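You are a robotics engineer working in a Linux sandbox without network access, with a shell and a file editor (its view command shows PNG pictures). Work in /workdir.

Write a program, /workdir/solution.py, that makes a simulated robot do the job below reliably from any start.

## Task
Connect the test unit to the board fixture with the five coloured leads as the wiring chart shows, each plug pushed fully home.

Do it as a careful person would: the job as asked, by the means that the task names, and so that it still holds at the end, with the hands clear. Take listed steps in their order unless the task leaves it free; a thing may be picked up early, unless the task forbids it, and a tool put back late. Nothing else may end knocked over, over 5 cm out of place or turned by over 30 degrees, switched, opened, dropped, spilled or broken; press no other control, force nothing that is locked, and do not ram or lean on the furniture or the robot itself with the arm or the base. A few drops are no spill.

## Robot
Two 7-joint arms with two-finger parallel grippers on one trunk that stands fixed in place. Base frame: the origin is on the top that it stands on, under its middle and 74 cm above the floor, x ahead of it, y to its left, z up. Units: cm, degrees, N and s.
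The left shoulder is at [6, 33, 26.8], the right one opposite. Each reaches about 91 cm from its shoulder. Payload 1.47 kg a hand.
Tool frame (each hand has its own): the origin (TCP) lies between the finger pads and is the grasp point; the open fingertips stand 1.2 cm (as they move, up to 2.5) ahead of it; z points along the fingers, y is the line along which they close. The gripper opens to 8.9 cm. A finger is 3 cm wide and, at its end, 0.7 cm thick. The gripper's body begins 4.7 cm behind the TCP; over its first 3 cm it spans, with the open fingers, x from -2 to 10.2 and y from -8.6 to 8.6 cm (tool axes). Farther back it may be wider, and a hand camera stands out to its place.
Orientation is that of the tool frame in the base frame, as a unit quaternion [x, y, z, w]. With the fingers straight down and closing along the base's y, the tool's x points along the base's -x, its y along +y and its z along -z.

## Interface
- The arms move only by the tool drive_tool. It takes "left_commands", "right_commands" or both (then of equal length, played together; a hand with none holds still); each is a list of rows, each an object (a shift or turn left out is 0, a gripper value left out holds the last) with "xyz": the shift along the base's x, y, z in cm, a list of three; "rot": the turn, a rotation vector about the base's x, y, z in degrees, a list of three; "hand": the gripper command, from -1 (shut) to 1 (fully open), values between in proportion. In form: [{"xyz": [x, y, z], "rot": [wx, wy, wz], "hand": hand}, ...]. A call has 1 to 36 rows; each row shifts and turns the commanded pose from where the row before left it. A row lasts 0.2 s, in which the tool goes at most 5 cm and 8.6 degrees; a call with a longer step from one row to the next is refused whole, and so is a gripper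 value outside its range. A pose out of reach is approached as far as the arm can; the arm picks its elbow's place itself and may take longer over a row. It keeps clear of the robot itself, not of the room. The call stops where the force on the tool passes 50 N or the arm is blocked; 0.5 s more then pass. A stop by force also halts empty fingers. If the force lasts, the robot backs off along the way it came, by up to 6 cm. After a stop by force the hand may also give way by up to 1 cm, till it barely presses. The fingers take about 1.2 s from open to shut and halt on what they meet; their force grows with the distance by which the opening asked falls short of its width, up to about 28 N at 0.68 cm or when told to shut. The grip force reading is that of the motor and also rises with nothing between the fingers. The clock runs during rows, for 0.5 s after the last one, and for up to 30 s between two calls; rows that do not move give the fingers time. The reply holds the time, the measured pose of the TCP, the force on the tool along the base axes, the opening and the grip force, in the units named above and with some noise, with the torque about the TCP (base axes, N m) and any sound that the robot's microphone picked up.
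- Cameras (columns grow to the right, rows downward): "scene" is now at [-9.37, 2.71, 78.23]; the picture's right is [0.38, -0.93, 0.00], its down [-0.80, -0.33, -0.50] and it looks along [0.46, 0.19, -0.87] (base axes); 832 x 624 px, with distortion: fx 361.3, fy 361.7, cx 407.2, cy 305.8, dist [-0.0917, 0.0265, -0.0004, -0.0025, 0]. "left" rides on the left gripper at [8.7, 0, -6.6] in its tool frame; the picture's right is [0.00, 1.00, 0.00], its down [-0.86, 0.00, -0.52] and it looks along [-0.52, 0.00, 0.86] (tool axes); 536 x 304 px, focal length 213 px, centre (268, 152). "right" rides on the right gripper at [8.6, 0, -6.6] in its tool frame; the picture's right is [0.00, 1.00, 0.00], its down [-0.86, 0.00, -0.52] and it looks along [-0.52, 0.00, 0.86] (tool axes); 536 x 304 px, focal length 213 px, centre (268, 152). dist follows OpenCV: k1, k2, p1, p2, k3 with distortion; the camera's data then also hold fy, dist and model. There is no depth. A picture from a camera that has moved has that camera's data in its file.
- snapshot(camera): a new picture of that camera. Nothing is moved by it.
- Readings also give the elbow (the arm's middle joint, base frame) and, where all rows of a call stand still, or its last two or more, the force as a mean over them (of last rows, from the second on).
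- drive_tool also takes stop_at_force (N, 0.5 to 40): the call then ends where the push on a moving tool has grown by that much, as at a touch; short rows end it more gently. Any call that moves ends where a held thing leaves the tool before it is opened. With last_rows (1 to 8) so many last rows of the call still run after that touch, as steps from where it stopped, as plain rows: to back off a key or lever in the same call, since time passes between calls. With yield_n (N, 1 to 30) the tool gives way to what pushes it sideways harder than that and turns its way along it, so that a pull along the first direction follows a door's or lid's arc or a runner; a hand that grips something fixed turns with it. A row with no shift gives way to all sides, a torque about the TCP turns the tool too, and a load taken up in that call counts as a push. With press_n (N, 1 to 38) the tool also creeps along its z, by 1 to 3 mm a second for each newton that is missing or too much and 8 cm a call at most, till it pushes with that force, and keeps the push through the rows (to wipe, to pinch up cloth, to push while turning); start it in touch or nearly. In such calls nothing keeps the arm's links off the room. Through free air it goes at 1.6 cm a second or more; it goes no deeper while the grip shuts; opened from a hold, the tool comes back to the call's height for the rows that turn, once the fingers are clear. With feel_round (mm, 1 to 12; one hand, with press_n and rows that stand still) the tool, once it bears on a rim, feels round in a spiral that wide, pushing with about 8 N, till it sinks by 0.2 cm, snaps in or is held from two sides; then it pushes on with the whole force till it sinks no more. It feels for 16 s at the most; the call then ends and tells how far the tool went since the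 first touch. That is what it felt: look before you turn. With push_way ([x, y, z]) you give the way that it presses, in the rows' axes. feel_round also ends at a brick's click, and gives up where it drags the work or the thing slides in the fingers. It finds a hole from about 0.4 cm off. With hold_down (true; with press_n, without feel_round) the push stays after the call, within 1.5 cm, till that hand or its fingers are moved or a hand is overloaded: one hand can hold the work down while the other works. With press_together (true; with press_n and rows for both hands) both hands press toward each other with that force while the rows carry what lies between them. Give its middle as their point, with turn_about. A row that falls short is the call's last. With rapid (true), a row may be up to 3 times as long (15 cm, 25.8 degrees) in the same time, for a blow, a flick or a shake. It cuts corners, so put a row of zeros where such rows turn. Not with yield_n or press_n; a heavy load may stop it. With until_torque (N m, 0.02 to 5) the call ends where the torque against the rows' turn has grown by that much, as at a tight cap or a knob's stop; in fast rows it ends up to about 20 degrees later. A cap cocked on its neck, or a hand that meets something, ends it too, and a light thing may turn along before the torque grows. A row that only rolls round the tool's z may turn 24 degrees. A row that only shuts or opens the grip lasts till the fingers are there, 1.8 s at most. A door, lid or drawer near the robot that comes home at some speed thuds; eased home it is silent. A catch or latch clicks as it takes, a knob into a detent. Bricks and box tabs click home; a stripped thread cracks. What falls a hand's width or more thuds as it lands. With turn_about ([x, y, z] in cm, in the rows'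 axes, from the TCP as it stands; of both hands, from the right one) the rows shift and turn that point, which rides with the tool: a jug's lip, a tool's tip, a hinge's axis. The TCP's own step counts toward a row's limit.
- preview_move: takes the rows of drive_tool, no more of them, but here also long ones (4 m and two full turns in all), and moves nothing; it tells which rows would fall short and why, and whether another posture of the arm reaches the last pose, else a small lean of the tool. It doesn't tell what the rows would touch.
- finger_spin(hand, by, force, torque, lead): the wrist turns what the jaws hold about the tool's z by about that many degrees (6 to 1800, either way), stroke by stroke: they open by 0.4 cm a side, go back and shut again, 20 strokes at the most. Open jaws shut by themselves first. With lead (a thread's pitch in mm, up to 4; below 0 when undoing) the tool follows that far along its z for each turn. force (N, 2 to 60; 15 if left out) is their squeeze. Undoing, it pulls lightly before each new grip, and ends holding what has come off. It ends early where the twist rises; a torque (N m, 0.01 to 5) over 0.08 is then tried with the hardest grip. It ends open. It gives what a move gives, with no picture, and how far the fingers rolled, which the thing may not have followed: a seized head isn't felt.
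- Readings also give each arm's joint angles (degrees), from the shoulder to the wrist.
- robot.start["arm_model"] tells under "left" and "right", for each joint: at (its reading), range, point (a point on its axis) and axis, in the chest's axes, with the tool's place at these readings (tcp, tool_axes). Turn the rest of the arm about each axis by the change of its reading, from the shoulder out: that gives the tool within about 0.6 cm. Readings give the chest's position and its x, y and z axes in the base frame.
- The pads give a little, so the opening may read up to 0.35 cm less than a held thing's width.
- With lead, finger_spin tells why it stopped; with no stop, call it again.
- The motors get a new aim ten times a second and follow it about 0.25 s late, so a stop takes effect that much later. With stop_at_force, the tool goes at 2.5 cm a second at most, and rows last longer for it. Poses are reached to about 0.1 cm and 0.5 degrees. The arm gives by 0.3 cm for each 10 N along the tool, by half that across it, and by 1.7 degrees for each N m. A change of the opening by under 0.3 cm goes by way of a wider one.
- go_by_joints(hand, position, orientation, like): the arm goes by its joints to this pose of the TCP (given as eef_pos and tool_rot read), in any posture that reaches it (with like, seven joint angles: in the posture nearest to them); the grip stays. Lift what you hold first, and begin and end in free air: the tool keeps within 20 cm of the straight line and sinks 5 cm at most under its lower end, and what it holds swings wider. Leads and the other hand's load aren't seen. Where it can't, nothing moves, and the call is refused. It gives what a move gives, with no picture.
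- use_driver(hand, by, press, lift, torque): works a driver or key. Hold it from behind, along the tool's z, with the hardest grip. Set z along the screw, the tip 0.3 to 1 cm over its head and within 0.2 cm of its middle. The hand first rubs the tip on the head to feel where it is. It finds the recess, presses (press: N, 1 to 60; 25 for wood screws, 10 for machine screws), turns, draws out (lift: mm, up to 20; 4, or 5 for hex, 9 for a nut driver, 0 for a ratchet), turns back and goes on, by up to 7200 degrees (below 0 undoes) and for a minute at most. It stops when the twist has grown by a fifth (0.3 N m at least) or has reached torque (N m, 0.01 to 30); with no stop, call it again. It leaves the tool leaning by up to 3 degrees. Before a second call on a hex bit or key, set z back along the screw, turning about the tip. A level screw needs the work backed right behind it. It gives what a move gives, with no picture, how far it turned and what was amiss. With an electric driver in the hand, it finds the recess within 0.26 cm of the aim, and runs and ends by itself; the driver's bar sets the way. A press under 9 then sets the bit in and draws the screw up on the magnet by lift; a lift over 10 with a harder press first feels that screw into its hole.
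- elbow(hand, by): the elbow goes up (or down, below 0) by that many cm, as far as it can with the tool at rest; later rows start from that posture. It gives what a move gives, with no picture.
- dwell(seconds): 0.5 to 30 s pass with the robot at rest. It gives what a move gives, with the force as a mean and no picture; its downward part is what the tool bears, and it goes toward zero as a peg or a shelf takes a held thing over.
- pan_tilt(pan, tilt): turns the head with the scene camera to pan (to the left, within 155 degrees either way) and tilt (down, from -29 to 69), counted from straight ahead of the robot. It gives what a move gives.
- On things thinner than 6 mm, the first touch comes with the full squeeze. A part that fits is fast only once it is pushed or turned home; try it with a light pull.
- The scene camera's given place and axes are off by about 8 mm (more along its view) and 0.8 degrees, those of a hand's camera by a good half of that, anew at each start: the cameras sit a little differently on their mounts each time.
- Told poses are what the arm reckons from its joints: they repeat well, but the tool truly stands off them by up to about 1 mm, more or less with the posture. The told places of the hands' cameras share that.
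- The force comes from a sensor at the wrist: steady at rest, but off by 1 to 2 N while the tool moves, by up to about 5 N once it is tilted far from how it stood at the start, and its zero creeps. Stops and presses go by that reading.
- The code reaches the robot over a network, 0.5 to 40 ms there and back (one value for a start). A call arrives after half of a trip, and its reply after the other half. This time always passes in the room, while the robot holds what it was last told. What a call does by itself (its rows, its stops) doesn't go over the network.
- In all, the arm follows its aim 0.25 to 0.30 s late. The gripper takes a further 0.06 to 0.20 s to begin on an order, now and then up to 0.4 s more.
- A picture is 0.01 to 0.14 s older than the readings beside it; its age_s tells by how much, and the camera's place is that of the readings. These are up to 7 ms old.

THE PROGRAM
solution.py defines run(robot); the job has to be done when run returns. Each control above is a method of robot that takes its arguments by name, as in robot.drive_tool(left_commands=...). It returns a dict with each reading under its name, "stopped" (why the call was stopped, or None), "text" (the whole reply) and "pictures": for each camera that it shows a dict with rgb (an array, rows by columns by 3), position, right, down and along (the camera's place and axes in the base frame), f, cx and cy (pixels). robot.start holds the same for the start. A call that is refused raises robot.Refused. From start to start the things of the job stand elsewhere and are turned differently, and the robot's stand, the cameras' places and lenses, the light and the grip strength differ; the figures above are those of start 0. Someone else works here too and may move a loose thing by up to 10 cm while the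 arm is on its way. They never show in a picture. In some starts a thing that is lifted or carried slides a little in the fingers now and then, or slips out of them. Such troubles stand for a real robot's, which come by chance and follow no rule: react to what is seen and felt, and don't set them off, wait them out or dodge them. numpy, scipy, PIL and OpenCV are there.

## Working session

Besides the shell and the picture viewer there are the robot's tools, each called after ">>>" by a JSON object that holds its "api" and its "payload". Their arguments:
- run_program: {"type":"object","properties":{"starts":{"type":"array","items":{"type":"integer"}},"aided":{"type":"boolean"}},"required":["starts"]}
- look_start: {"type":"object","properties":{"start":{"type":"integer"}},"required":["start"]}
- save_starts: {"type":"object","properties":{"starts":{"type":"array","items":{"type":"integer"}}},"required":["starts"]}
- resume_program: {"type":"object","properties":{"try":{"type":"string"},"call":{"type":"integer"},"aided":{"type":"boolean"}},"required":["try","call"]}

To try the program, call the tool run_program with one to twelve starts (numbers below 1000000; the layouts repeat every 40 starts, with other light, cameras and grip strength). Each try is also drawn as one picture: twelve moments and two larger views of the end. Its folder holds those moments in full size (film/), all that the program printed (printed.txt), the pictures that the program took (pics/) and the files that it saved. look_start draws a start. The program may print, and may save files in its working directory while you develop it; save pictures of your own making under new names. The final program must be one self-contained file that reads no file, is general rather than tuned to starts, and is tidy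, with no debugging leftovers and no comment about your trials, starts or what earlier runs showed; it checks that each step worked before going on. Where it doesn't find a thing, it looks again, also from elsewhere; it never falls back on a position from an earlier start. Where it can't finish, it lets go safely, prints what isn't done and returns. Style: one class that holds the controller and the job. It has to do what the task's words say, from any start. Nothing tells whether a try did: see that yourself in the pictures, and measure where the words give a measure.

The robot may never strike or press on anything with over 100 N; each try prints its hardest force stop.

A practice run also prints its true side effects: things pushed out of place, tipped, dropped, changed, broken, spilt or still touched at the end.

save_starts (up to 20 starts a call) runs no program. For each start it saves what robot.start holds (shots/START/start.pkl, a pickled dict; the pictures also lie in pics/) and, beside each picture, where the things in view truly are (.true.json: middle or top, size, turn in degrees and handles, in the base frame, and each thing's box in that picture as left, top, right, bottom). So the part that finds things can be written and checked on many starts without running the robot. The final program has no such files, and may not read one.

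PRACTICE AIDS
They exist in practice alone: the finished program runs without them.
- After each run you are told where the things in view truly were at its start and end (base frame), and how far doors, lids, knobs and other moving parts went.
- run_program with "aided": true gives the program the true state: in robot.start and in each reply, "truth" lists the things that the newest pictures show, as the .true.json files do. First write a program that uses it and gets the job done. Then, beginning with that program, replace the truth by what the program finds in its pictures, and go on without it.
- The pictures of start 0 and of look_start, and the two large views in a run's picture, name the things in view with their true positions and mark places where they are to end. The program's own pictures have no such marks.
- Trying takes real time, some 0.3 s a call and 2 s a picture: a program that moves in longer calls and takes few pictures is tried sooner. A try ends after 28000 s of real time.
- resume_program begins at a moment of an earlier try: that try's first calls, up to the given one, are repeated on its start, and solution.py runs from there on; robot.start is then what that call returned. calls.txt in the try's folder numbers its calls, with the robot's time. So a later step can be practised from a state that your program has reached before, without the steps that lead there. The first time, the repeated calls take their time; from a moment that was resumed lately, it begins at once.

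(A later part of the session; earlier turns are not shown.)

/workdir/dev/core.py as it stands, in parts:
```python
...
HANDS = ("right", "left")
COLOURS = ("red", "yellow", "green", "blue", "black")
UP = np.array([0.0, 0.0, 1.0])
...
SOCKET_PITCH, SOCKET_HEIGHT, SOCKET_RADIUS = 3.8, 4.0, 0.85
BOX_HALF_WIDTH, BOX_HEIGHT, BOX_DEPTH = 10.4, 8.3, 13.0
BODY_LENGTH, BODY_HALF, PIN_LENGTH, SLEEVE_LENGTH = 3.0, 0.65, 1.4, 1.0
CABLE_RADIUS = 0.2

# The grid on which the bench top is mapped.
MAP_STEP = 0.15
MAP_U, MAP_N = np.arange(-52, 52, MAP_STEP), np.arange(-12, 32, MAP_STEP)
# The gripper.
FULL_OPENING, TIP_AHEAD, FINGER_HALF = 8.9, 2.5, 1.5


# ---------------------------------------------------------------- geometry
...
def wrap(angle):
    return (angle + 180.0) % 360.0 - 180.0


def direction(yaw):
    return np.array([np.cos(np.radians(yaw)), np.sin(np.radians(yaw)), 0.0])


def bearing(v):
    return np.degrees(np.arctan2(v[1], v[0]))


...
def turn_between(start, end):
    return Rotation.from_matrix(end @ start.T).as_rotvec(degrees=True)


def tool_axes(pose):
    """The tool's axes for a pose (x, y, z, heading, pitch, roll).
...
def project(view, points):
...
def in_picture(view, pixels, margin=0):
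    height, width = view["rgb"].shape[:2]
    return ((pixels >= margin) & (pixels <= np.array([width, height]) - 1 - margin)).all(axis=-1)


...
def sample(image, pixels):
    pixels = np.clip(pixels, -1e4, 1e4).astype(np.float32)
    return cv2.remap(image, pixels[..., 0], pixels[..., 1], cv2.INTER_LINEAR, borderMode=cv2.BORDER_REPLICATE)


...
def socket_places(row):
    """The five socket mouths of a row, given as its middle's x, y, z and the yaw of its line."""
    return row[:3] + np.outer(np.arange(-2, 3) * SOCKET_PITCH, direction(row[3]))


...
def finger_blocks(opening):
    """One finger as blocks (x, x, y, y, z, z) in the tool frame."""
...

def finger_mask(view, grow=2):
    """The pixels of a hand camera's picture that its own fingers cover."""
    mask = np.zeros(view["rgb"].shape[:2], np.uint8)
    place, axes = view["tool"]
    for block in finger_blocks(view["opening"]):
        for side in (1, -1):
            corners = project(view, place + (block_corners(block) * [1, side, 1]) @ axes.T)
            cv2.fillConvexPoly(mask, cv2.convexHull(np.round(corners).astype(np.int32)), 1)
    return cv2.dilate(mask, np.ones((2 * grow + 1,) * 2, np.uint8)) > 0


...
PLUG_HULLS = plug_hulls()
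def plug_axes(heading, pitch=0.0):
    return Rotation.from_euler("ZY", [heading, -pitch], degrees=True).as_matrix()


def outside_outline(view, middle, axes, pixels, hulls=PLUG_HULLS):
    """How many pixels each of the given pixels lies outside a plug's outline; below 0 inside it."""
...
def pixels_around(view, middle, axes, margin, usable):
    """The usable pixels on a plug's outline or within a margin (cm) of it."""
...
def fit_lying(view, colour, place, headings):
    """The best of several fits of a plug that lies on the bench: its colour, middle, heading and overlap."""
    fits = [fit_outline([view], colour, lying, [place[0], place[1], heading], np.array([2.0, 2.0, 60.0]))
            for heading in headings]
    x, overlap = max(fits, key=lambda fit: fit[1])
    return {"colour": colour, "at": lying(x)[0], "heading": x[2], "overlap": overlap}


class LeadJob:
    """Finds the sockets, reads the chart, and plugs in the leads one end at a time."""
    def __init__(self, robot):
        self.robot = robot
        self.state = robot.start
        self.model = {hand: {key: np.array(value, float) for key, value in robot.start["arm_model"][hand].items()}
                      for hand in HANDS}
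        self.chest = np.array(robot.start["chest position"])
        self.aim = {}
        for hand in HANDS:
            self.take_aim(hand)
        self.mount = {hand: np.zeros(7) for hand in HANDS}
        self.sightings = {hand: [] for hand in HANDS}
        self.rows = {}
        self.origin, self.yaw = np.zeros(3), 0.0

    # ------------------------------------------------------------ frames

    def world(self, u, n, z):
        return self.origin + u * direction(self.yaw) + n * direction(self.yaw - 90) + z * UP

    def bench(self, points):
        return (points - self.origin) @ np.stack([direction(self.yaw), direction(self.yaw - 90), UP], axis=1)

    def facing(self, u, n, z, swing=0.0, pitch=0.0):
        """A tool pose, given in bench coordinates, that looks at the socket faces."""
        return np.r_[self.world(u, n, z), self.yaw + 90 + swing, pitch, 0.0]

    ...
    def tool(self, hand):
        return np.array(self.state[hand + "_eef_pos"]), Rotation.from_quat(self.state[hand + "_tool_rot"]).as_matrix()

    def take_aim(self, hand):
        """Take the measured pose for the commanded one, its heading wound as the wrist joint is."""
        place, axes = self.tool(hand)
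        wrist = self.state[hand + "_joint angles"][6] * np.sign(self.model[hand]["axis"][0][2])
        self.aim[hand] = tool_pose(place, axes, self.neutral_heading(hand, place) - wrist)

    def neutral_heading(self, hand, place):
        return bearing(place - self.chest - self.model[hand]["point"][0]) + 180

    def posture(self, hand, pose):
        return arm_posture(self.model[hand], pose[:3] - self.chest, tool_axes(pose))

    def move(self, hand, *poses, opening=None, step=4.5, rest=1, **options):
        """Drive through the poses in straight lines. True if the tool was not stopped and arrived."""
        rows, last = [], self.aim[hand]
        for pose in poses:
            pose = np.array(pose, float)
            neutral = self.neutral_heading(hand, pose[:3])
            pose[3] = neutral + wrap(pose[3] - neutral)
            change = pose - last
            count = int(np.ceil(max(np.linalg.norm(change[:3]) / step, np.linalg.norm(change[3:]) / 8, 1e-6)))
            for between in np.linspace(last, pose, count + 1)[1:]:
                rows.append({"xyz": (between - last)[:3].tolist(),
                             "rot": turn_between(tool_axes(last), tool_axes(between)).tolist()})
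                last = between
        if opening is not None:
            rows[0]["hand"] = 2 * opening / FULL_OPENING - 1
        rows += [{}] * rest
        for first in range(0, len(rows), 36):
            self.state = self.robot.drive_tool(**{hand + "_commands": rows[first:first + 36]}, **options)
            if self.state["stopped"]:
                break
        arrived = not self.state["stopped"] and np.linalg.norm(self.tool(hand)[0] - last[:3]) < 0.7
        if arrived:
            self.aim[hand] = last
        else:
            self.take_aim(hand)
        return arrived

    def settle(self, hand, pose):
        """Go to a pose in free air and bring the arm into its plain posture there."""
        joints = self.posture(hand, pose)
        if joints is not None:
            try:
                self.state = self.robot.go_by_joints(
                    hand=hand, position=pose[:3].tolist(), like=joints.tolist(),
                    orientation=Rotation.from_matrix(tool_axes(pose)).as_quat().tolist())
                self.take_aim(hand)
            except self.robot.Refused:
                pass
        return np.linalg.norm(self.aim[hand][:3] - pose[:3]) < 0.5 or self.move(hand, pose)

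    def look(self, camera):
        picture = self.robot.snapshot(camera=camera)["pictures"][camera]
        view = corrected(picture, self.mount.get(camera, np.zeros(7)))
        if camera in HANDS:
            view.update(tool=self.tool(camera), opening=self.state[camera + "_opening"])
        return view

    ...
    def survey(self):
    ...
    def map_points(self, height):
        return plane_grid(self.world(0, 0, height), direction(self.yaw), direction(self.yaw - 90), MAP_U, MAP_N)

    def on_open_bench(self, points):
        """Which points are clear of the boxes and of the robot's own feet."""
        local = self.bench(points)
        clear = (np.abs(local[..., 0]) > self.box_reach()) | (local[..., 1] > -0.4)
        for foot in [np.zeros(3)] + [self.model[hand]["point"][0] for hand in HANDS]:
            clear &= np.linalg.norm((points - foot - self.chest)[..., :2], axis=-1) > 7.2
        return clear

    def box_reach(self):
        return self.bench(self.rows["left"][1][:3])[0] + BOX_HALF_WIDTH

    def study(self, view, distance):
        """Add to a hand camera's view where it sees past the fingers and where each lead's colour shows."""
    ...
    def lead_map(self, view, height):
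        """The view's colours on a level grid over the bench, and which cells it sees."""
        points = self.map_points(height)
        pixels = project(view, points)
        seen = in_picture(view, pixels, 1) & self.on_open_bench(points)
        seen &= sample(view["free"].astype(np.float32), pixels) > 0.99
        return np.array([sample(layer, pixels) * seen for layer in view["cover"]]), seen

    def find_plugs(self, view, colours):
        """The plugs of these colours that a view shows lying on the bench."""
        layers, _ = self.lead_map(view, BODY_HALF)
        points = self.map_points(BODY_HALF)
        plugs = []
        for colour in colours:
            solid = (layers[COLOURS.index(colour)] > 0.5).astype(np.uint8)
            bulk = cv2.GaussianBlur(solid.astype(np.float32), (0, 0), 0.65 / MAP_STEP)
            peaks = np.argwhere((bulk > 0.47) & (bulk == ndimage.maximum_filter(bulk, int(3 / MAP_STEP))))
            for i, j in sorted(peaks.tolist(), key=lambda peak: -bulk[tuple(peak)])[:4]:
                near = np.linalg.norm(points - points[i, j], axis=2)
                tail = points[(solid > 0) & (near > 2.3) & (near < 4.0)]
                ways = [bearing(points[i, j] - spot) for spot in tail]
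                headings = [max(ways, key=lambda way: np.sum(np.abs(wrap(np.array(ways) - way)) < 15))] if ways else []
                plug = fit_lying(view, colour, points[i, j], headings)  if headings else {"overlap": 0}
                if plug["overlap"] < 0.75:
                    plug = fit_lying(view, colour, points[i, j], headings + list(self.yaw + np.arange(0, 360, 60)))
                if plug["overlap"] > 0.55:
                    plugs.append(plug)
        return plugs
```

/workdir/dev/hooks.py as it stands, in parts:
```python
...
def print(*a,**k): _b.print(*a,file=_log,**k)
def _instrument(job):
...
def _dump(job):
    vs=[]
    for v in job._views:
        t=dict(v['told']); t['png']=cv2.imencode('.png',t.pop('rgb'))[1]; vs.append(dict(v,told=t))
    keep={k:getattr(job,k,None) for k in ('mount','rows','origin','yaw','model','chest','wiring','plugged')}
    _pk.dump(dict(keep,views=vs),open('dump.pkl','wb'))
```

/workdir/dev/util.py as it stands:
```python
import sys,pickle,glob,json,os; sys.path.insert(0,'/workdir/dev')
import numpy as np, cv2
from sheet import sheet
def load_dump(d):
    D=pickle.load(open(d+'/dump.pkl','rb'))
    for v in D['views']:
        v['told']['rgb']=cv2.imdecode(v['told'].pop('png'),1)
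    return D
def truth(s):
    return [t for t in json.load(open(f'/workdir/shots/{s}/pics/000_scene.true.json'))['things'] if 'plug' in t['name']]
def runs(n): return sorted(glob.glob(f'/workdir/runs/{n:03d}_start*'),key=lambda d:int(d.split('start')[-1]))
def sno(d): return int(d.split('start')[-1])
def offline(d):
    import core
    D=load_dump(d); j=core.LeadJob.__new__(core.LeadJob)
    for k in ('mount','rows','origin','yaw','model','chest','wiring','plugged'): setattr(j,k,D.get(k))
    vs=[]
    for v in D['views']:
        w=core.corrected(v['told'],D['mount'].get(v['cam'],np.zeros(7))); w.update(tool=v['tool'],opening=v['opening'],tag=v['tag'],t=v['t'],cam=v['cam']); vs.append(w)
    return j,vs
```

```bash
cd /workdir/dev && python3 - <<'EOF'
s=open('p1_base.py').read()
s=s.replace("BOX_HALF_WIDTH, BOX_HEIGHT, BOX_DEPTH = 10.4, 8.3, 13.0\n","BOX_HALF_WIDTH, BOX_HEIGHT, BOX_DEPTH, BOARD_HEIGHT = 10.4, 8.3, 13.0, 12.5\nBENCH_EDGE, FOOT_RADIUS = 28.3, 6.5\n")
s=s.replace("CABLE_RADIUS = 0.2\n","CABLE_RADIUS, LEAD_LENGTH = 0.2, 46.0\n")
s=s.replace("FULL_OPENING, TIP_AHEAD, FINGER_HALF = 8.9, 2.5, 1.5\n","FULL_OPENING, TIP_AHEAD, FINGER_HALF = 8.9, 2.5, 1.5\nGRASP_OPENING, GRASP_SETBACK, CARRY_HEIGHT, HOVER_HEIGHT = 2.2, 0.6, 8.8, 12.0\n")
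open('p1_base.py','w').write(s)

s=open('p2_leads.py').read()
s=s.replace('''def finger_mask(view, grow=2):''','''def hand_points(opening):
    """Points all over the fingers, the gripper's body, the camera and the motor, in the tool frame."""
    fingers = finger_blocks(opening)
    blocks = fingers + [(x0, x1, -y1, -y0, z0, z1) for x0, x1, y0, y1, z0, z1 in fingers]
    blocks += [(-2, 3.5, -6, 6, -14, -4.7), (3.5, 10.4, -3, 3, -10, -4.7), (-6, -2, -3, 3, -14, -8.5)]
    edges = [[np.linspace(low, high, int((high - low) / 1.2) + 2) for low, high in np.reshape(block, (3, 2))]
             for block in blocks]
    return np.concatenate([np.stack(np.meshgrid(*edge), axis=-1).reshape(-1, 3) for edge in edges])


HAND_POINTS = hand_points(GRASP_OPENING)


def grasp_pose(place, heading, pitch, roll, setback, gap):
    """The pose that puts a place between the pads, with the lowest finger a gap above the bench."""
    pose = np.r_[place, heading, pitch, roll]
    axes = tool_axes(pose)
    pose[:3] += setback * axes[:, 0]
    pose[:3] += axes[:, 2] * (gap - pose[2] - (HAND_POINTS @ axes[2]).min()) / axes[2, 2]
    return pose


def raised(pose, height):
    """The pose drawn back along the fingers until the TCP is at the given height."""
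    along = tool_axes(pose)[:, 2]
    return np.r_[pose[:3] + along * (height - pose[2]) / along[2], pose[3:]]


def block_distance(points, low, high):
    beyond = np.maximum(np.array(low) - points, points - np.array(high))
    return np.linalg.norm(np.maximum(beyond, 0), axis=-1) + np.minimum(beyond.max(axis=-1), 0)


def finger_mask(view, grow=2):''')
s+='''

def overlaid(view, plug):
    """The share of a lying plug's body that something else hides in a picture."""
    axes = plug_axes(plug["heading"])
    pixels = pixels_around(view, plug["at"], axes, 0, view["free"])
    pixels = pixels[outside_outline(view, plug["at"], axes, pixels, PLUG_HULLS[:1]) < -2.5]
    if len(pixels) == 0:
        return 0.0
    cover = view["cover"][:, pixels[:, 1], pixels[:, 0]]
    hidden = cover[:4].max(axis=0) > 0.4 if plug["colour"] == "black" else cover[COLOURS.index(plug["colour"])] < 0.5
    return float(hidden.mean())


def trailed(end, puller, length):
    """Where a loose end comes to lie when the point a length of cable away from it is taken to puller."""
    reach = np.linalg.norm((end - puller)[..., :2], axis=-1, keepdims=True)
    return puller + (end - puller) * np.minimum(length / (reach + 1e-6), 1)
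'''
open('p2_leads.py','w').write(s)

s=open('p5_class.py').read()
a=s.index("    def move(self, hand"); b=s.index("    def settle(")
s=s[:a]+'''    def rows_through(self, hand, poses, step, angle):
        """Rows that lead through the poses in straight lines, and the pose that they end in."""
        rows, last = [], self.aim[hand]
        for pose in poses:
            pose = np.array(pose, float)
            neutral = self.neutral_heading(hand, pose[:3])
            pose[3] = neutral + wrap(pose[3] - neutral)
            change = pose - last
            count = int(np.ceil(max(np.linalg.norm(change[:3]) / step, np.abs(change[3:]).sum() / angle, 1e-6)))
            for between in np.linspace(last, pose, count + 1)[1:]:
                rows.append({"xyz": (between - last)[:3].tolist(),
                             "rot": turn_between(tool_axes(last), tool_axes(between)).tolist()})
                last = between
        return rows, last

    def reaches(self, hand, *poses):
        rows, _ = self.rows_through(hand, poses, 30, 45)
        return "every row is in reach" in self.robot.preview_move(**{hand + "_commands": rows})["text"]

    def move(self, hand, *poses, opening=None, step=4.5, rest=1, **options):
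        """Drive through the poses. True if the tool was not stopped and arrived."""
        rows, last = self.rows_through(hand, poses, step, 8.3)
        if opening is not None:
            rows[0]["hand"] = 2 * opening / FULL_OPENING - 1
        rows += [{}] * rest
        for first in range(0, len(rows), 36):
            self.state = self.robot.drive_tool(**{hand + "_commands": rows[first:first + 36]}, **options)
            if self.state["stopped"]:
                break
        arrived = not self.state["stopped"] and np.linalg.norm(self.tool(hand)[0] - last[:3]) < 0.7
        if arrived:
            self.aim[hand] = last
        elif self.state["stopped"]:
            self.take_aim(hand)
        else:
            self.aim[hand] = last
        return arrived

    def grip(self, hand, opening):
        """Open or shut the fingers where they stand. Returns the opening that they reach."""
        self.move(hand, self.aim[hand], opening=opening, rest=2)
        return self.state[hand + "_opening"]

    def go_home(self, hand):
        """Lift the empty hand clear of everything and take it to where it overlooks the bench."""
        home = self.home(hand)
        if np.abs(self.aim[hand][:3] - home[:3]).max() < 0.3:
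            return
        if self.aim[hand][2] < 16:
            self.move(hand, raised(self.aim[hand], 17), rest=0)
        if not self.move(hand, home, opening=FULL_OPENING, rest=2):
            self.settle(hand, home)

    def make_room(self, hand):
        """Take the other hand out of this one's way."""
        self.go_home(hand)
        if hand == "right":
            self.move("left", self.facing(36, 16, 28), rest=0)
        else:
            self.move("right", self.facing(-27, 42, 28), rest=0)

'''+s[b:]
s=s.replace('''        if arrived:
            self.aim[hand] = last
        elif self.state["stopped"]:
            self.take_aim(hand)
        else:
            self.aim[hand] = last
        return arrived''','''        if arrived:
            self.aim[hand] = last
        else:
            self.take_aim(hand)
        return arrived''')
s=s.replace("        self.origin, self.yaw = np.zeros(3), 0.0\n","""        self.origin, self.yaw = np.zeros(3), 0.0
        self.wiring = {}
        self.plugged = set()
        self.loose, self.layers = [], None
        self.misses, self.phantoms = [], []
""")
open('p5_class.py','w').write(s)

s=open('p6_see.py').read()
s=s.replace('''        clear = (np.abs(local[..., 0]) > self.box_reach()) | (local[..., 1] > -0.4)
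        for foot in [np.zeros(3)] + [self.model[hand]["point"][0] for hand in HANDS]:
            clear &= np.linalg.norm((points - foot - self.chest)[..., :2], axis=-1) > 7.2
        return clear
''','''        clear = (np.abs(local[..., 0]) > self.box_reach()) | (local[..., 1] > -0.4)
        return clear & (local[..., 1] < BENCH_EDGE) & (self.foot_distance(points) > FOOT_RADIUS + 0.7)

    def foot_distance(self, points):
        """How far points are from the nearest of the head's mast and the two arms' bases."""
        feet = [np.zeros(3)] + [self.model[hand]["point"][0] for hand in HANDS]
        return np.min([np.linalg.norm((points - foot - self.chest)[..., :2], axis=-1) for foot in feet], axis=0)
''')
s=s.replace("headings)  if","headings) if")
s+='''
    def on_map(self, layer, points):
        local = self.bench(points)
        cells = [(local[..., 1] - MAP_N[0]) / MAP_STEP, (local[..., 0] - MAP_U[0]) / MAP_STEP]
        return ndimage.map_coordinates(layer, np.reshape(cells, (2, -1)), order=1, mode="nearest").reshape(local.shape[:-1])

    def room(self, colour):
        """A map of the distance to the nearest lead of any other colour."""
        others = np.delete(self.layers, COLOURS.index(colour), axis=0).max(axis=0)
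        return ndimage.distance_transform_edt(cv2.GaussianBlur(others, (0, 0), 0.8) < 0.35) * MAP_STEP

    def socket(self, hand, colour, box):
        """The mouth of a lead's socket in a box, as this hand has measured it, and the way into it."""
        row = self.rows[hand][box]
        return socket_places(row)[self.wiring[colour][box]], direction(row[3] + 90)

    def shows_plugged(self, view, colour, box):
        mouth, inward = self.socket(HANDS[box], colour, box)
        pixels = project(view, mouth - np.outer(np.linspace(1.0, 3.2, 12), inward))
        return sample(view["cover"][COLOURS.index(colour)], pixels[None]).mean() > 0.4

    def note_leads(self, view, candidates):
        """Add what a view shows to the map of the leads and to the list of possible plugs."""
        layers, seen = self.lead_map(view, CABLE_RADIUS)
        distance = np.where(seen, np.linalg.norm(self.map_points(0) - view["at"], axis=2), np.inf)
        self.layers = np.where(distance < self.map_range, layers, self.layers).astype(np.float32)
        self.map_range = np.minimum(distance, self.map_range)
        for plug in self.find_plugs(view, [colour for colour in COLOURS if self.free_ends(colour)]):
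            if in_picture(view, project(view, plug["at"]), 18):
                plug["merit"] = plug["overlap"] - 0.008 * np.linalg.norm(plug["at"] - view["at"])
                plug["hidden"] = overlaid(view, plug)
                candidates.append(plug)

    def free_ends(self, colour):
        return [box for box in (0, 1) if (colour, box) not in self.plugged]

    def sort_plugs(self, candidates):
        """Keep the best candidates, one for each end that is not plugged in, and give each its box."""
        self.loose = []
        for colour in COLOURS:
            boxes, kept = self.free_ends(colour), []
            taken = [place for shade, place in self.phantoms if shade == colour]
            for plug in sorted(candidates, key=lambda plug: -plug["merit"]):
                if plug["colour"] == colour and all(np.linalg.norm(plug["at"] - place) > 3.5 for place in taken):
                    kept.append(plug)
                    taken.append(plug["at"])
            kept = sorted(kept[:len(boxes)], key=lambda plug: self.bench(plug["at"])[0])
            if len(kept) == 1 and self.bench(kept[0]["at"])[0] > 0:
                boxes.reverse()
            self.loose += [dict(plug, box=box) for plug, box in zip(kept, boxes)]
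        return len(self.loose) + len(self.plugged) == 2 * len(COLOURS)

    def take_stock(self):
        """Look over the bench: which plugs sit in their sockets, and where the others and the cables lie."""
        for hand in HANDS:
            self.go_home(hand)
        views = [self.study(self.look(hand), 33) for hand in HANDS]
        self.plugged = {(colour, box) for colour, box in self.plugged if self.shows_plugged(views[box], colour, box)}
        self.layers = np.zeros((len(COLOURS), len(MAP_N), len(MAP_U)), np.float32)
        self.map_range = np.full(self.layers.shape[1:], np.inf)
        candidates = []
        for view in views:
            self.note_leads(view, candidates)
        for hand, u, n, z, swing in (("right", -16, 10, 18, 0), ("left", 16, 10, 18, 0),
                                     ("right", -28, 12, 22, 40), ("left", 34, 8, 22, -20)):
            if self.sort_plugs(candidates):
                return
            self.move(hand, self.facing(u, n, z, swing), rest=2)
            self.note_leads(self.study(self.look(hand), z + 9), candidates)
            self.go_home(hand)
        if not self.sort_plugs(candidates):
            self.phantoms = []
'''
open('p6_see.py','w').write(s)
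EOF
cat > p7_plan.py <<'EOF'

    # ------------------------------------------------------------ planning

    def clearance(self, pose, but=None):
        """How far the hand stays from the boxes, the robot's feet and the plugs, bar one that it is after."""
        points = pose[:3] + HAND_POINTS @ tool_axes(pose).T
        local = self.bench(points)
        gaps = [self.foot_distance(points) - np.where(points[:, 2] < BOX_HEIGHT, FOOT_RADIUS, FOOT_RADIUS - 2)]
        for box, hand in enumerate(HANDS):
            u = self.bench(self.rows[hand][box][:3])[0]
            left, right = u - BOX_HALF_WIDTH, u + BOX_HALF_WIDTH
            gaps.append(block_distance(local, (left, -BOX_DEPTH, -9), (right, 0, BOX_HEIGHT)))
        gaps.append(block_distance(local, (left + 3, -BOX_DEPTH, -9), (right - 3, -1.5, BOARD_HEIGHT)))
        for colour, box in self.plugged:
            u = self.bench(self.socket(HANDS[box], colour, box)[0])[0]
            gaps.append(block_distance(local, (u - BODY_HALF, 0, -9), (u + BODY_HALF, 5.5, SOCKET_HEIGHT + BODY_HALF)))
        for plug in self.loose:
            if but is None or (plug["colour"], plug["box"]) != (but["colour"], but["box"]):
                own = (points - plug["at"]) @ plug_axes(plug["heading"])
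                gaps.append(block_distance(own, (-2.3, -0.5, -9), (2.6, 0.5, BODY_HALF)))
        return np.min(gaps)

    def fits(self, hand, pose, but=None):
        """Whether the hand can come down along its fingers to a pose."""
        way_down = [pose, raised(pose, pose[2] + 3), raised(pose, HOVER_HEIGHT)]
        return (all(self.clearance(step, but) > 0.25 for step in way_down)
                and all(self.posture(hand, step) is not None for step in way_down[::2]))

    def fingers_room(self, room, pose):
        """How near to another lead the fingertips come down."""
        tips = HAND_POINTS[HAND_POINTS[:, 2] > TIP_AHEAD - 0.1]
        outline = np.concatenate([tips, (tips[:, None] + tips[None]).reshape(-1, 3) / 2])
        return self.on_map(room, pose[:3] + outline @ tool_axes(pose).T).min()

    def plug_grasp(self, plug, room, style):
        """The pose in which a plug is grasped in a style: above the other cables, if some lie beside it."""
        flip, pitch, roll = style
        pose = grasp_pose(plug["at"], plug["heading"] + flip, pitch, roll, 0 if flip else GRASP_SETBACK,
                          0.1 if roll else 0.18)
        if self.fingers_room(room, pose) < 0.2:
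            pose = grasp_pose(plug["at"], plug["heading"] + flip, pitch, roll, 0 if flip else GRASP_SETBACK, 0.47)
        return pose

    def grasps(self, plug):
        """The ways to grasp a plug, best first, as (penalty, hand, style, pose)."""
        room = self.room(plug["colour"])
        found = []
        for style in itertools.product((0, 180), (0, 14, -12), (0, 10, -10, 19, -19)):
            flip, pitch, roll = style
            pose = self.plug_grasp(plug, room, style)
            depth = (plug["at"] - pose[:3]) @ tool_axes(pose)[:, 2]
            if depth < TIP_AHEAD + 0.2 and self.clearance(pose, plug) > 0.25:
                found += [(abs(roll) / 5 + abs(pitch) / 5 + 8 * (flip or pitch < 0 and 180) / 180 + 4 * (box != plug["box"]),
                           hand, style, pose) for box, hand in enumerate(HANDS)]
        ranked = sorted(found, key=lambda grasp: grasp[0])
        return list(itertools.islice((grasp for grasp in ranked if self.fits(grasp[1], grasp[3], plug)), 4))

    def anchor(self, colour, box):
        """Where a lead's cable is free to bend once it is plugged into a box."""
        mouth, inward = self.socket(HANDS[box], colour, box)
        return (mouth - 7 * inward) * [1, 1, 0]

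    def other_end(self, plug):
        """Where the lead's other end is, if that is known, and whether it is plugged in."""
        if (plug["colour"], 1 - plug["box"]) in self.plugged:
            return self.anchor(plug["colour"], 1 - plug["box"]), True
        others = [other["at"] for other in self.loose if other["colour"] == plug["colour"] and other["box"] != plug["box"]]
        return (others[0] if others else None), False

    def setbacks(self, plug):
        return sum(colour == plug["colour"] and np.linalg.norm(place - plug["at"]) < 2.5 for colour, place in self.misses)

    def urgency(self, plug):
        """Low for a plug that later leads would bury and whose plugging in spoils nothing for the others."""
        u, n, _ = self.bench(plug["at"])
        cost = n + max(abs(u) - 20, 0)
        anchor = self.anchor(plug["colour"], plug["box"])
        end, fixed = self.other_end(plug)
        if end is not None and not fixed:
            dragged = trailed(end, anchor, LEAD_LENGTH - 7)
            pull = np.linalg.norm((dragged - end)[:2])
            cost += 0.4 * pull + 12 * (pull > 2 and self.bench(dragged)[1] < 8)
        for other in self.loose:
            gap = self.bench(other["at"]) - self.bench(anchor)
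            cost += 8 * (other is not plug and abs(gap[0]) < 8 and gap[1] < 4)
        return cost + 10 * self.setbacks(plug) + 30 * plug["hidden"]

    def open_ground(self, points, room):
        """How good places are for a plug to lie: clear of other leads, of the boxes and of the bench's edge."""
        n = self.bench(points)[..., 1]
        inside = np.minimum.reduce([n - 10, BENCH_EDGE - 3 - n, self.foot_distance(points) - 19])
        return np.minimum(self.on_map(room, points), 2.6) + 0.6 * np.minimum(inside, 0)

    def cable_grasps(self, plug):
        """Places to pinch a plug's cable, nearest to the plug first, as (hand, pose)."""
        own = self.layers[COLOURS.index(plug["colour"])]
        ridge = cv2.GaussianBlur(own, (0, 0), 0.25 / MAP_STEP)
        points = self.map_points(CABLE_RADIUS)
        strand = points[own > 0.4]
        crest = (ridge > 0.25) & (ridge == ndimage.maximum_filter(ridge, (7, 1))) | \
                (ridge > 0.25) & (ridge == ndimage.maximum_filter(ridge, (1, 7)))
        room = self.room(plug["colour"])
        end, fixed = self.other_end(plug)
        last = -np.inf
        for spot in sorted(points[crest], key=lambda spot: np.linalg.norm(spot - plug["at"])):
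            distance = np.linalg.norm(spot - plug["at"])
            near = strand[np.linalg.norm(strand - spot, axis=1) < 2.0]
            if distance < max(5, last + 0.7) or len(near) < 25 or self.on_map(room, spot) < 1.3:
                continue
            if end is not None and np.linalg.norm(spot - end) < (8 if fixed else 5):
                continue
            _, spread, ways = np.linalg.svd(near - near.mean(axis=0), full_matrices=False)
            if spread[0] < 0.95 * np.sqrt(len(near)) or spread[1] > 0.25 * spread[0]:
                continue
            last = distance
            hands = HANDS if self.bench(spot)[0] < -4 else HANDS[::-1]
            for hand, flip in itertools.product(hands, (0, 180)):
                pose = grasp_pose(near.mean(axis=0), bearing(ways[0]) + flip, 0, 0, 0, 0.02)
                if self.fingers_room(room, pose) > 0.25 and self.fits(hand, pose):
                    yield hand, pose
EOF
cat > p8_act.py <<'EOF'

    # ------------------------------------------------------------ handling

    def hover(self, hand, pose):
        """Bring the hand over a grasp. Returns what its camera shows there, or None."""
        above = raised(pose, HOVER_HEIGHT)
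        if self.move(hand, raised(pose, HOVER_HEIGHT + 6), above, opening=GRASP_OPENING, rest=2):
            return self.study(self.look(hand), HOVER_HEIGHT + 8)
        return None

    def come_down(self, hand, pose):
        """Lower the hand to a pose by feel. Returns how far above it the hand stopped."""
        near = raised(pose, pose[2] + 1.8)
        if self.move(hand, raised(pose, CARRY_HEIGHT), near, step=2.0, rest=0):
            self.move(hand, pose, step=0.2, stop_at_force=4)
        return self.tool(hand)[0][2] - pose[2]

    def holds(self, hand):
        return abs(self.state[hand + "_opening"] - 2 * BODY_HALF) < 0.2

    def let_go(self, hand):
        self.take_aim(hand)
        self.grip(hand, GRASP_OPENING)

    def pick_up(self, hand, plug, style, pose):
        """Grasp a plug and lift it. Returns its middle in the tool frame, or None."""
        view = self.hover(hand, pose)
        if view is None:
            return None
        seen = fit_lying(view, plug["colour"], plug["at"], [plug["heading"]])
        print("closeup", plug["colour"], self.bench(seen["at"]).round(2), round(wrap(seen["heading"] - self.yaw)), round(seen["overlap"], 2), round(overlaid(view, seen), 2))  # DEV
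        if seen["overlap"] < 0.5:
            self.phantoms.append((plug["colour"], plug["at"]))
            return None
        plug = dict(plug, **seen)
        layers, visible = self.lead_map(view, CABLE_RADIUS)
        self.layers = np.where(visible, layers, self.layers).astype(np.float32)
        pose = self.plug_grasp(plug, self.room(plug["colour"]), style)
        if overlaid(view, plug) > 0.08 + 0.1 * self.setbacks(plug) or self.clearance(pose, plug) < 0:
            return None
        if self.come_down(hand, pose) > 0.55:
            return None
        self.grip(hand, 0)
        if not self.holds(hand):
            self.let_go(hand)
            return None
        place, axes = self.tool(hand)
        roll = np.radians(abs(style[2]))
        middle = (plug["at"] + UP * BODY_HALF * (np.cos(roll) + np.sin(roll) - 1) - place) @ axes
        clear = raised(self.aim[hand], self.aim[hand][2] + 1.0)
        back = clear - np.r_[1.5 * direction(plug["heading"]), 0, 0, 0]
        if self.clearance(back, plug) < 0:
            back = clear
        if not (self.move(hand, clear, back, raised(back, CARRY_HEIGHT), step=1.5) and self.holds(hand)):
            self.let_go(hand)
            return None
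        self.look(hand)  # DEV
        return middle * [1, 0, 1]

    def holding(self, middle, place, heading, pitch):
        """The tool pose that holds a plug level, with its middle at a place."""
        pose = np.r_[place, heading, pitch, 0.0]
        pose[:3] -= tool_axes(pose) @ middle
        return pose

    def socket_path(self, hand, plug, middle, pitch):
        """The poses on the way to the plug's socket; the last one has the plug home."""
        mouth, inward = self.socket(hand, plug["colour"], plug["box"])
        poses = [self.holding(middle, mouth - inward * (BODY_LENGTH / 2 + out), bearing(inward), pitch)
                 for out in (6.5, PIN_LENGTH + 1.8, PIN_LENGTH + 1.2, 0)]
        poses[0][2] = poses[1][2] = CARRY_HEIGHT
        return poses

    def way_out(self, pose):
        """From over a grasp, the pose at carrying height that is clear of the boxes' faces."""
        out = raised(pose, CARRY_HEIGHT)
        out[:3] += max(8 - self.bench(out[:3])[1], 0) * direction(self.yaw - 90)
        return out

    def plug_in(self, hand, plug, middle, pitch):
        """Carry the held plug to its socket and push it home. True if it snapped in there."""
        *path, home = self.socket_path(hand, plug, middle, pitch)
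        inward = direction(home[3])
        if not (self.move(hand, self.way_out(self.aim[hand]), *path[:2], step=3.0, rest=0)
                and self.move(hand, path[2], step=1.0) and self.holds(hand)):
            return False
        self.look(hand)  # DEV
        self.state = self.robot.drive_tool(**{hand + "_commands": [{}] * 5}, press_n=18, feel_round=7,
                                           push_way=inward.tolist())
        self.take_aim(hand)
        short = (home[:3] - self.tool(hand)[0]) @ inward
        print("push", plug["colour"], plug["box"], "short", round(short, 2), (self.bench(self.tool(hand)[0]) - self.bench(home[:3])).round(2), self.state[hand + "_opening"], [x[:60] for x in self.state["text"].split("\n") if "heard" in x or "went" in x or "stopped" in x])  # DEV
        if "snap" in self.state["text"] and self.holds(hand):
            return True
        self.look(hand)  # DEV
        self.move(hand, self.aim[hand] - np.r_[inward * (3.2 - min(short, 2.0)), 0, 0, 0], step=0.4)
        self.move(hand, path[1], path[0], step=2.0)
        return False

    def put_down(self, hand, plug, middle, style):
        """Lay the held plug on an open piece of bench, trailing its cable."""
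        room = self.room(plug["colour"])
        here = self.aim[hand][:3] * [1, 1, 0]
        end, fixed = self.other_end(plug)
        spots = self.map_points(BODY_HALF)[::8, ::8].reshape(-1, 3)
        away = spots - (self.world(0, 14, 0) if end is None else end)
        span = np.linalg.norm(away[:, :2], axis=1)
        ways = away * [1, 1, 0] / (span[:, None] + 1e-6)
        merit = np.min([self.open_ground(spots + ways * along, room) for along in (-4, -2, 0, 2)], axis=0)
        merit -= 0.04 * np.linalg.norm(spots - here, axis=1) + 0.1 * np.maximum(24 - span, 0)
        merit -= (1.0 if fixed else 0.1) * np.maximum(span - (LEAD_LENGTH - (9 if fixed else 2)), 0)
        for index in np.argsort(-merit)[:200:4]:
            pose = self.holding(middle, spots[index], bearing(ways[index]) + style[0], style[1])
            if self.fits(hand, pose, plug) and self.reaches(hand, self.way_out(self.aim[hand]), raised(pose, CARRY_HEIGHT), pose):
                break
        else:
            pose = self.way_out(self.aim[hand])
            pose = self.holding(middle, pose[:3] * [1, 1, 0] + UP * BODY_HALF, pose[3], style[1])
        print("put down at", self.bench(pose[:3]).round(1))  # DEV
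        if self.move(hand, self.way_out(self.aim[hand]), raised(pose, CARRY_HEIGHT), step=3.0, rest=0):
            self.come_down(hand, pose)

    def handle(self, plug, grasps, insert=True):
        """Pick a plug up and plug it in, or lay it in the open if that can't be done from this grasp."""
        for _, hand, style, pose in grasps:
            self.make_room(hand)
            path = [raised(pose, HOVER_HEIGHT + 6), pose, self.way_out(pose)]
            if self.reaches(hand, *path):
                break
        else:
            self.misses.append((plug["colour"], plug["at"]))
            return
        onward = self.socket_path(hand, plug, (plug["at"] - pose[:3]) @ tool_axes(pose), style[1])
        insert = insert and style[0] == 0 and style[1] >= 0 and self.reaches(hand, *path, *onward)
        print("HANDLE", plug["colour"], plug["box"], self.bench(plug["at"]).round(1), hand, style, insert)  # DEV
        middle = self.pick_up(hand, plug, style, pose)
        if middle is None:
            self.misses.append((plug["colour"], plug["at"]))
            return
        if insert and self.plug_in(hand, plug, middle, style[1]):
            self.plugged.add((plug["colour"], plug["box"]))
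        elif self.state[hand + "_opening"] > CABLE_RADIUS:
            self.put_down(hand, plug, middle, style)
        self.let_go(hand)

    def pull_goal(self, hand, plug, pose):
        """Where to take a pinched cable so that the plug trails after it onto open bench, or None."""
        pinch = pose[:3] * [1, 1, 0]
        length = np.linalg.norm((pinch - plug["at"])[:2])
        end, fixed = self.other_end(plug)
        spots = self.map_points(0)[::8, ::8].reshape(-1, 3)
        landing = trailed(plug["at"], spots, length + 1.5)
        merit = self.open_ground(landing, self.room(plug["colour"])) - 0.04 * np.linalg.norm(spots - pinch, axis=1)
        n = self.bench(spots)[:, 1]
        merit -= 9 * ((n < 10) | (n > BENCH_EDGE - 2.5) | (np.linalg.norm((landing - plug["at"])[:, :2], axis=1) < 4))
        if end is not None:
            slack = LEAD_LENGTH - length - (8 if fixed else 0) - np.linalg.norm((spots - end)[:, :2], axis=1)
            merit += (2.0 if fixed else 0.05) * np.minimum(slack, 0)
        for index in np.argsort(-merit)[:120:4]:
            goal = np.r_[spots[index] + UP * pose[2], pose[3:]]
            if merit[index] > -6 and self.fits(hand, raised(goal, pose[2] + 1.5)):
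                return raised(goal, pose[2] + 1.5)
        return None

    def pull_free(self, plug):
        """Pinch the cable of a plug that can't be grasped and draw the plug out. False if there is no way to."""
        for hand, pose in itertools.islice(self.cable_grasps(plug), 12):
            goal = self.pull_goal(hand, plug, pose)
            if goal is None:
                continue
            self.make_room(hand)
            if self.reaches(hand, raised(pose, HOVER_HEIGHT + 6), pose, goal):
                break
        else:
            return False
        print("PULL", plug["colour"], plug["box"], self.bench(plug["at"]).round(1), hand, self.bench(pose[:3]).round(1), self.bench(goal[:3]).round(1))  # DEV
        self.misses.append((plug["colour"], plug["at"]))
        view = self.hover(hand, pose)
        if view is None:
            return True
        own = self.lead_map(view, CABLE_RADIUS)[0][COLOURS.index(plug["colour"])]
        strand = self.map_points(pose[2])[own > 0.5]
        strand = strand[np.linalg.norm(strand - pose[:3], axis=1) < 2.0]
        if len(strand) < 15:
            return True
        pose[:3] = strand.mean(axis=0)
        if self.clearance(pose) > 0 and self.come_down(hand, pose) < 0.2 and 0.05 < self.grip(hand, 0) < 0.6:
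            self.move(hand, raised(pose, goal[2]), goal, step=0.5, stop_at_force=6)
            self.look(hand)  # DEV
        self.let_go(hand)
        return True

    # ------------------------------------------------------------ the job

    def next_step(self):
        """Do the most useful thing for the leads as they lie now."""
        grasps = [self.grasps(plug) for plug in self.loose]
        order = sorted(range(len(self.loose)), key=lambda index: self.urgency(self.loose[index]))
        print("STOCK", len(self.plugged), [(self.loose[i]["colour"], *self.bench(self.loose[i]["at"])[:2].round().astype(int).tolist(), round(self.loose[i]["overlap"], 2), grasps[i][0][2] if grasps[i] else None) for i in order])  # DEV
        for index in order:
            plug = self.loose[index]
            if not grasps[index] or self.setbacks(plug) % 2:
                if self.setbacks(plug) < 6 and self.pull_free(plug):
                    return
                for other, ways in zip(self.loose, grasps):
                    if not grasps[index] and ways and other["colour"] == plug["colour"] and self.bench(other["at"])[1] < 9:
                        self.handle(other, ways, insert=False)
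                        return
        for index in order:
            if grasps[index]:
                self.handle(self.loose[index], grasps[index])
                return
EOF
cat > run_dev.py <<'EOF'
def run(robot):
    job=LeadJob(robot); _instrument(job)
    try:
        job.survey()
        job.wiring={'red':(0,0),'black':(1,2),'yellow':(2,1),'blue':(3,4),'green':(4,3)}
        for k in range(24):
            job.take_stock()
            if len(job.plugged)==10: break
            job.next_step()
        print('END',len(job.plugged),k,job.state['t'])
    except Exception:
        print(_tb.format_exc())
    finally:
        _dump(job)
EOF
./build.sh dev/run_dev.py && cat > t6.py <<'EOF'
from util import *
from core import *
import time
for d in runs(7)+runs(8):
    j,vs=offline(d); t0=time.time()
    j.wiring={'red':(0,0),'black':(1,2),'yellow':(2,1),'blue':(3,4),'green':(4,3)}; j.plugged=set(); j.misses=[]; j.phantoms=[]
    j.layers = np.zeros((5, len(MAP_N), len(MAP_U)), np.float32); j.map_range = np.full(j.layers.shape[1:], np.inf); c=[]
    for v in vs[-3:-1]: j.note_leads(j.study(v,33),c)
    ok=j.sort_plugs(c); t1=time.time(); out=[]
    for p in sorted(j.loose,key=j.urgency):
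        g=j.grasps(p); s=f"{p['colour']}{j.bench(p['at'])[:2].round(1)}"
        if not g:
            for h,pose in j.cable_grasps(p):
                goal=j.pull_goal(h,p,pose)
                if goal is not None: s+=f" PULL {h} {j.bench(pose[:3])[:2].round()}->{j.bench(goal[:3])[:2].round()}"; break
            else: s+=' STUCK'
            out.append(s)
        elif g[0][0]>0: out.append(s+f" {g[0][1][0]}{g[0][2]}")
        if p['hidden']>.05: out.append(s+f" hid{p['hidden']:.2f}")
    print(sno(d),ok,out,round(t1-t0,1),round(time.time()-t1,1))
EOF
python3 t6.py
```

```text
0 True ['green[-34.2  -0.7] PULL right [-27.  -0.]->[-22.  17.]', 'black[-16.4   4.1] r(0, 0, -19)', 'black[30.6  1.5] l(0, 0, 19)', 'green[13.4  4.2] l(0, 0, 19)'] 1.8 1.2
5 True ['blue[-21.7   2.6] STUCK', 'black[8.9 1.1] PULL left [-9.  7.]->[-32.  18.]', 'blue[26.1  3.5] l(0, 0, 19)', 'black[-37.2  12.3] r(0, 0, 10)'] 0.8 1.2
10 True ['blue[-26.1   6. ] PULL right [-14.   7.]->[-5. 18.]', 'black[-36.    6.1] l(0, 0, -10)', 'yellow[-31.5  26.2] r(0, 14, 0)', 'red[-36.1  19.5] l(0, 0, 0)'] 1.0 1.3
1 True ['green[-14.2   2.1] PULL left [26.  3.]->[40. 14.]', 'blue[28.7 -0.6] l(0, 0, 19)', 'black[-27.6   0.6] r(0, 0, -19)', 'green[33.4  3.6] l(0, 0, 10)'] 0.9 1.0
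2 True ['blue[-18.3   6. ] r(0, 0, -10)', 'yellow[-7.6  3.5] PULL left [5. 7.]->[ 7. 22.]', 'blue[29.2  1.5] l(0, 0, 19)'] 1.1 1.1
3 True ['blue[-27.9   6.2] r(0, 0, -10)', 'black[-37.   8.] l(0, 0, -10)', 'red[-35.3  24.9] r(0, 14, 0)'] 1.1 0.8
4 True [] 1.3 0.8
6 False ['blue[-17.8   3.4] r(0, 0, -19)', 'red[-37.6  17. ] r(0, 14, 0)'] 1.0 0.8
7 True ['blue[-17.8   6. ] r(0, 0, -10)', 'green[23.6  2.6] PULL left [9. 7.]->[-9. 25.]'] 1.3 1.1
8 True ['black[12.1  1.4] PULL left [-1.  7.]->[-8. 22.]', 'blue[-18.6   5.7] r(0, 0, -10)'] 1.3 1.5
9 True ['blue[-19.6   4.7] r(0, 0, -19)', 'black[23.9  1.8] PULL left [2. 8.]->[-15.  20.]'] 1.6 1.5
11 True ['blue[28.7  1.2] l(0, 0, 19)', 'black[-34.   19.4] r(0, 14, 0)'] 1.5 1.2
12 True [] 1.5 1.3
13 True ['black[-33.4   4.8] r(0, 0, -10)'] 1.5 1.3
14 True [] 1.3 1.3
```

>>> {"api": "run_program", "payload": {"starts": [4,0,5,12]}}

```text
start 4: the program ran to its end; ended at 783 s after 522 calls; force stops 0; side effects: wj green lead is still touched; picture: runs/011_start4/film.png
truly, at the start (base frame, cm): yellow test lead middle [49.4, 16.6, 0.4]; yellow plug middle [30.9, 1.4, 0.7], turned 37.0 degrees; yellow plug middle [65.8, 34.4, 0.7], turned -51.0 degrees; red test lead middle [46.0, 7.8, 0.3]; red plug middle [27.1, -7.2, 0.7], turned 76.0 degrees; red plug middle [63.8, 24.3, 0.7], turned -92.0 degrees; green test lead middle [43.5, 11.2, 0.3]; green plug middle [32.2, -9.9, 0.7], turned 59.0 degrees; green plug middle [56.5, 31.4, 0.7], turned 49.0 degrees; black test lead middle [30.3, 9.3, 0.3]; black plug middle [15.0, -9.5, 0.7], turned -7.0 degrees; black plug middle [45.6, 28.0, 0.7], turned -56.0 degrees; blue test lead middle [37.2, 20.1, 0.3]; blue plug middle [20.5, 2.7, 0.7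], turned 18.0 degrees; blue plug middle [54.1, 37.4, 0.7], turned 66.0 degrees; wiring chart middle [50.2, 71.1, 13.3], turned 31.0 degrees
truly, at the end (base frame, cm): yellow test lead middle [38.5, 14.8, 1.8]; yellow plug middle [22.9, 16.0, 4.0], turned -168.0 degrees; yellow plug middle [37.9, 31.0, 4.0], turned -45.0 degrees; red test lead middle [46.0, 7.8, 0.3]; red plug middle [27.1, -7.2, 0.7], turned 135.0 degrees; red plug middle [63.8, 24.3, 0.7], turned -57.0 degrees; green test lead middle [45.2, 17.5, 1.1]; green plug middle [30.9, 0.1, 0.7], turned 70.0 degrees; green plug middle [43.2, 36.4, 4.0], turned -46.0 degrees; black test lead middle [38.0, 16.1, 1.9]; black plug middle [20.2, 13.4, 4.0], turned -141.0 degrees; black plug middle [40.5, 33.7, 4.0], turned -74.0 degrees; blue test lead middle [43.0, 21.2, 1.7]; blue plug middle [25.5, 18.7, 4.0], turned -176.0 degrees; blue plug middle [45.9, 39.0, 4.0], turned 3.0 degrees; wiring chart middle [50.2, 71.1, 13.3], turned 31.0 degrees

start 0: the program ran to its end; ended at 940 s after 555 calls; force stops 0; side effects: none; picture: runs/011_start0/film.png
truly, at the start (base frame, cm): yellow test lead middle [55.5, 23.8, 0.4]; yellow plug middle [41.7, 4.3, 0.7], turned 128.0 degrees; yellow plug middle [68.1, 44.3, 0.7], turned 60.0 degrees; red test lead middle [45.9, 12.0, 0.3]; red plug middle [30.0, -6.1, 0.7], turned 46.0 degrees; red plug middle [62.2, 29.8, 0.7], turned 31.0 degrees; green test lead middle [28.2, 21.0, 0.3]; green plug middle [9.6, 5.5, 0.7], turned 41.0 degrees; green plug middle [47.1, 36.0, 0.7], turned 33.0 degrees; black test lead middle [40.4, 33.0, 0.4]; black plug middle [25.4, 14.3, 0.7], turned 61.0 degrees; black plug middle [57.3, 50.2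, 0.7], turned 39.0 degrees; blue test lead middle [37.9, 11.0, 0.3]; blue plug middle [23.1, -8.2, 0.7], turned 25.0 degrees; blue plug middle [52.7, 30.2, 0.7], turned 55.0 degrees
truly, at the end (base frame, cm): yellow test lead middle [55.5, 23.9, 0.4]; yellow plug middle [41.7, 4.3, 0.7], turned 136.0 degrees; yellow plug middle [68.1, 44.4, 0.7], turned 59.0 degrees; red test lead middle [45.7, 12.2, 0.3]; red plug middle [29.4, -5.7, 0.7], turned -86.0 degrees; red plug middle [62.2, 29.8, 0.7], turned 15.0 degrees; green test lead middle [18.4, -0.6, 0.3]; green plug middle [22.0, -18.8, 0.8], turned -33.0 degrees; green plug middle [34.8, 11.7, 0.7], turned 90.0 degrees; black test lead middle [41.9, 21.1, 1.9]; black plug middle [23.7, 16.9, 4.0], turned -11.0 degrees; black plug middle [44.2, 37.2, 4.0], turned -15.0 degrees; blue test lead middle [30.5, 0.0, 1.5]; blue plug middle [22.3, -22.4, 0.7], turned -87.0 degrees; blue plug middle [29.1, 22.2, 4.0], turned 82.0 degrees; wiring chart middle [50.5, 78.4, 13.3], turned 29.0 degrees

start 5: the program ran to its end; ended at 876 s after 520 calls; force stops 0; side effects: wj yellow lead a is still touched; wj yellow lead is still touched; picture: runs/011_start5/film.png
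truly, at the start (base frame, cm): yellow test lead middle [46.7, 7.7, 0.3]; yellow plug middle [30.3, -10.0, 0.7], turned 90.0 degrees; yellow plug middle [63.1, 25.5, 0.7], turned 31.0 degrees; red test lead middle [39.9, 6.9, 0.3]; red plug middle [22.8, -10.2, 0.7], turned 40.0 degrees; red plug middle [57.1, 23.9, 0.7], turned 5.0 degrees; green test lead middle [39.7, 17.2, 0.3]; green plug middle [24.0, -1.2, 0.7], turned 37.0 degrees; green plug middle [55.4, 35.6, 0.7], turned 48.0 degrees; black test lead middle [22.7, 7.3, 0.4]; black plug middle [9.6, -13.0, 0.7], turned 167.0 degrees; black plug middle [34.8, 28.3, 0.7], turned 63.0 degrees; blue test lead middle [31.1, 21.6, 0.3]; blue plug middle [13.6, 4.9, 0.7], turned 11.0 degrees; blue plug middle [48.4, 38.5, 0.7], turned 10.0 degrees
truly, at the end (base frame, cm): yellow test lead middle [36.2, 8.9, 1.1]; yellow plug middle [20.4, -6.3, 0.7], turned 135.0 degrees; yellow plug middle [34.3, 27.5, 4.0], turned -35.0 degrees; red test lead middle [30.8, 8.0, 1.8]; red plug middle [13.9, 7.1, 4.0], turned 40.0 degrees; red plug middle [31.7, 24.7, 4.0], turned 36.0 degrees; green test lead middle [40.6, 17.1, 1.7]; green plug middle [24.7, 17.9, 4.0], turned -153.0 degrees; green plug middle [39.7, 32.9, 4.0], turned -26.0 degrees; black test lead middle [35.6, 14.4, 1.8]; black plug middle [16.6, 9.8, 4.0], turned 45.0 degrees; black plug middle [44.4, 23.7, 0.7], turned 95.0 degrees; blue test lead middle [39.9, 18.0, 1.9]; blue plug middle [22.1, 15.1, 4.0], turned 116.0 degrees; blue plug middle [42.4, 35.5, 4.0], turned 149.0 degrees

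start 12: the program ran to its end; ended at 761 s after 443 calls; force stops 0; side effects: none; picture: runs/011_start12/film.png
truly, at the start (base frame, cm): yellow test lead middle [50.2, 16.7, 0.3]; yellow plug middle [37.2, -3.7, 0.7], turned 118.0 degrees; yellow plug middle [63.1, 37.2, 0.7], turned 94.0 degrees; red test lead middle [32.2, 5.4, 0.3]; red plug middle [14.5, -11.1, 0.7], turned 25.0 degrees; red plug middle [48.6, 23.2, 0.7], turned -20.0 degrees; green test lead middle [41.1, 9.5, 0.4]; green plug middle [25.9, -9.4, 0.7], turned 135.0 degrees; green plug middle [57.4, 27.3, 0.9], turned -37.0 degrees; black test lead middle [30.9, 11.9, 0.3]; black plug middle [14.3, -5.6, 0.7], turned 32.0 degrees; black plug middle [47.4, 29.6, 0.7], turned 51.0 degrees; blue test lead middle [35.1, 18.4, 0.3]; blue plug middle [18.5, 0.8, 0.7], turned 17.0 degrees; blue plug middle [51.6, 36.1, 0.7], turned 48.0 degrees; wiring chart middle [40.4, 72.3, 13.3], turned 36.0 degrees
truly, at the end (base frame, cm): yellow test lead middle [57.5, 13.1, 0.0]; yellow plug middle [38.6, 2.5, 0.7], turned 13.0 degrees; yellow plug middle [60.0, 32.5, 0.7], turned 104.0 degrees; red test lead middle [30.5, 7.7, 1.8]; red plug middle [14.2, 6.9, 4.0], turned 51.0 degrees; red plug middle [31.6, 24.8, 4.0], turned -108.0 degrees; green test lead middle [41.5, 9.9, 1.1]; green plug middle [24.7, 17.9, 4.0], turned -150.0 degrees; green plug middle [45.0, 21.8, 0.7], turned 122.0 degrees; black test lead middle [34.5, 12.6, 1.9]; black plug middle [16.6, 9.8, 4.0], turned -130.0 degrees; black plug middle [37.0, 30.2, 4.0], turned 35.0 degrees; blue test lead middle [39.7, 17.9, 1.6]; blue plug middle [22.0, 15.2, 4.0], turned -143.0 degrees; blue plug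 middle [42.4, 35.5, 4.0], turned -25.0 degrees
```

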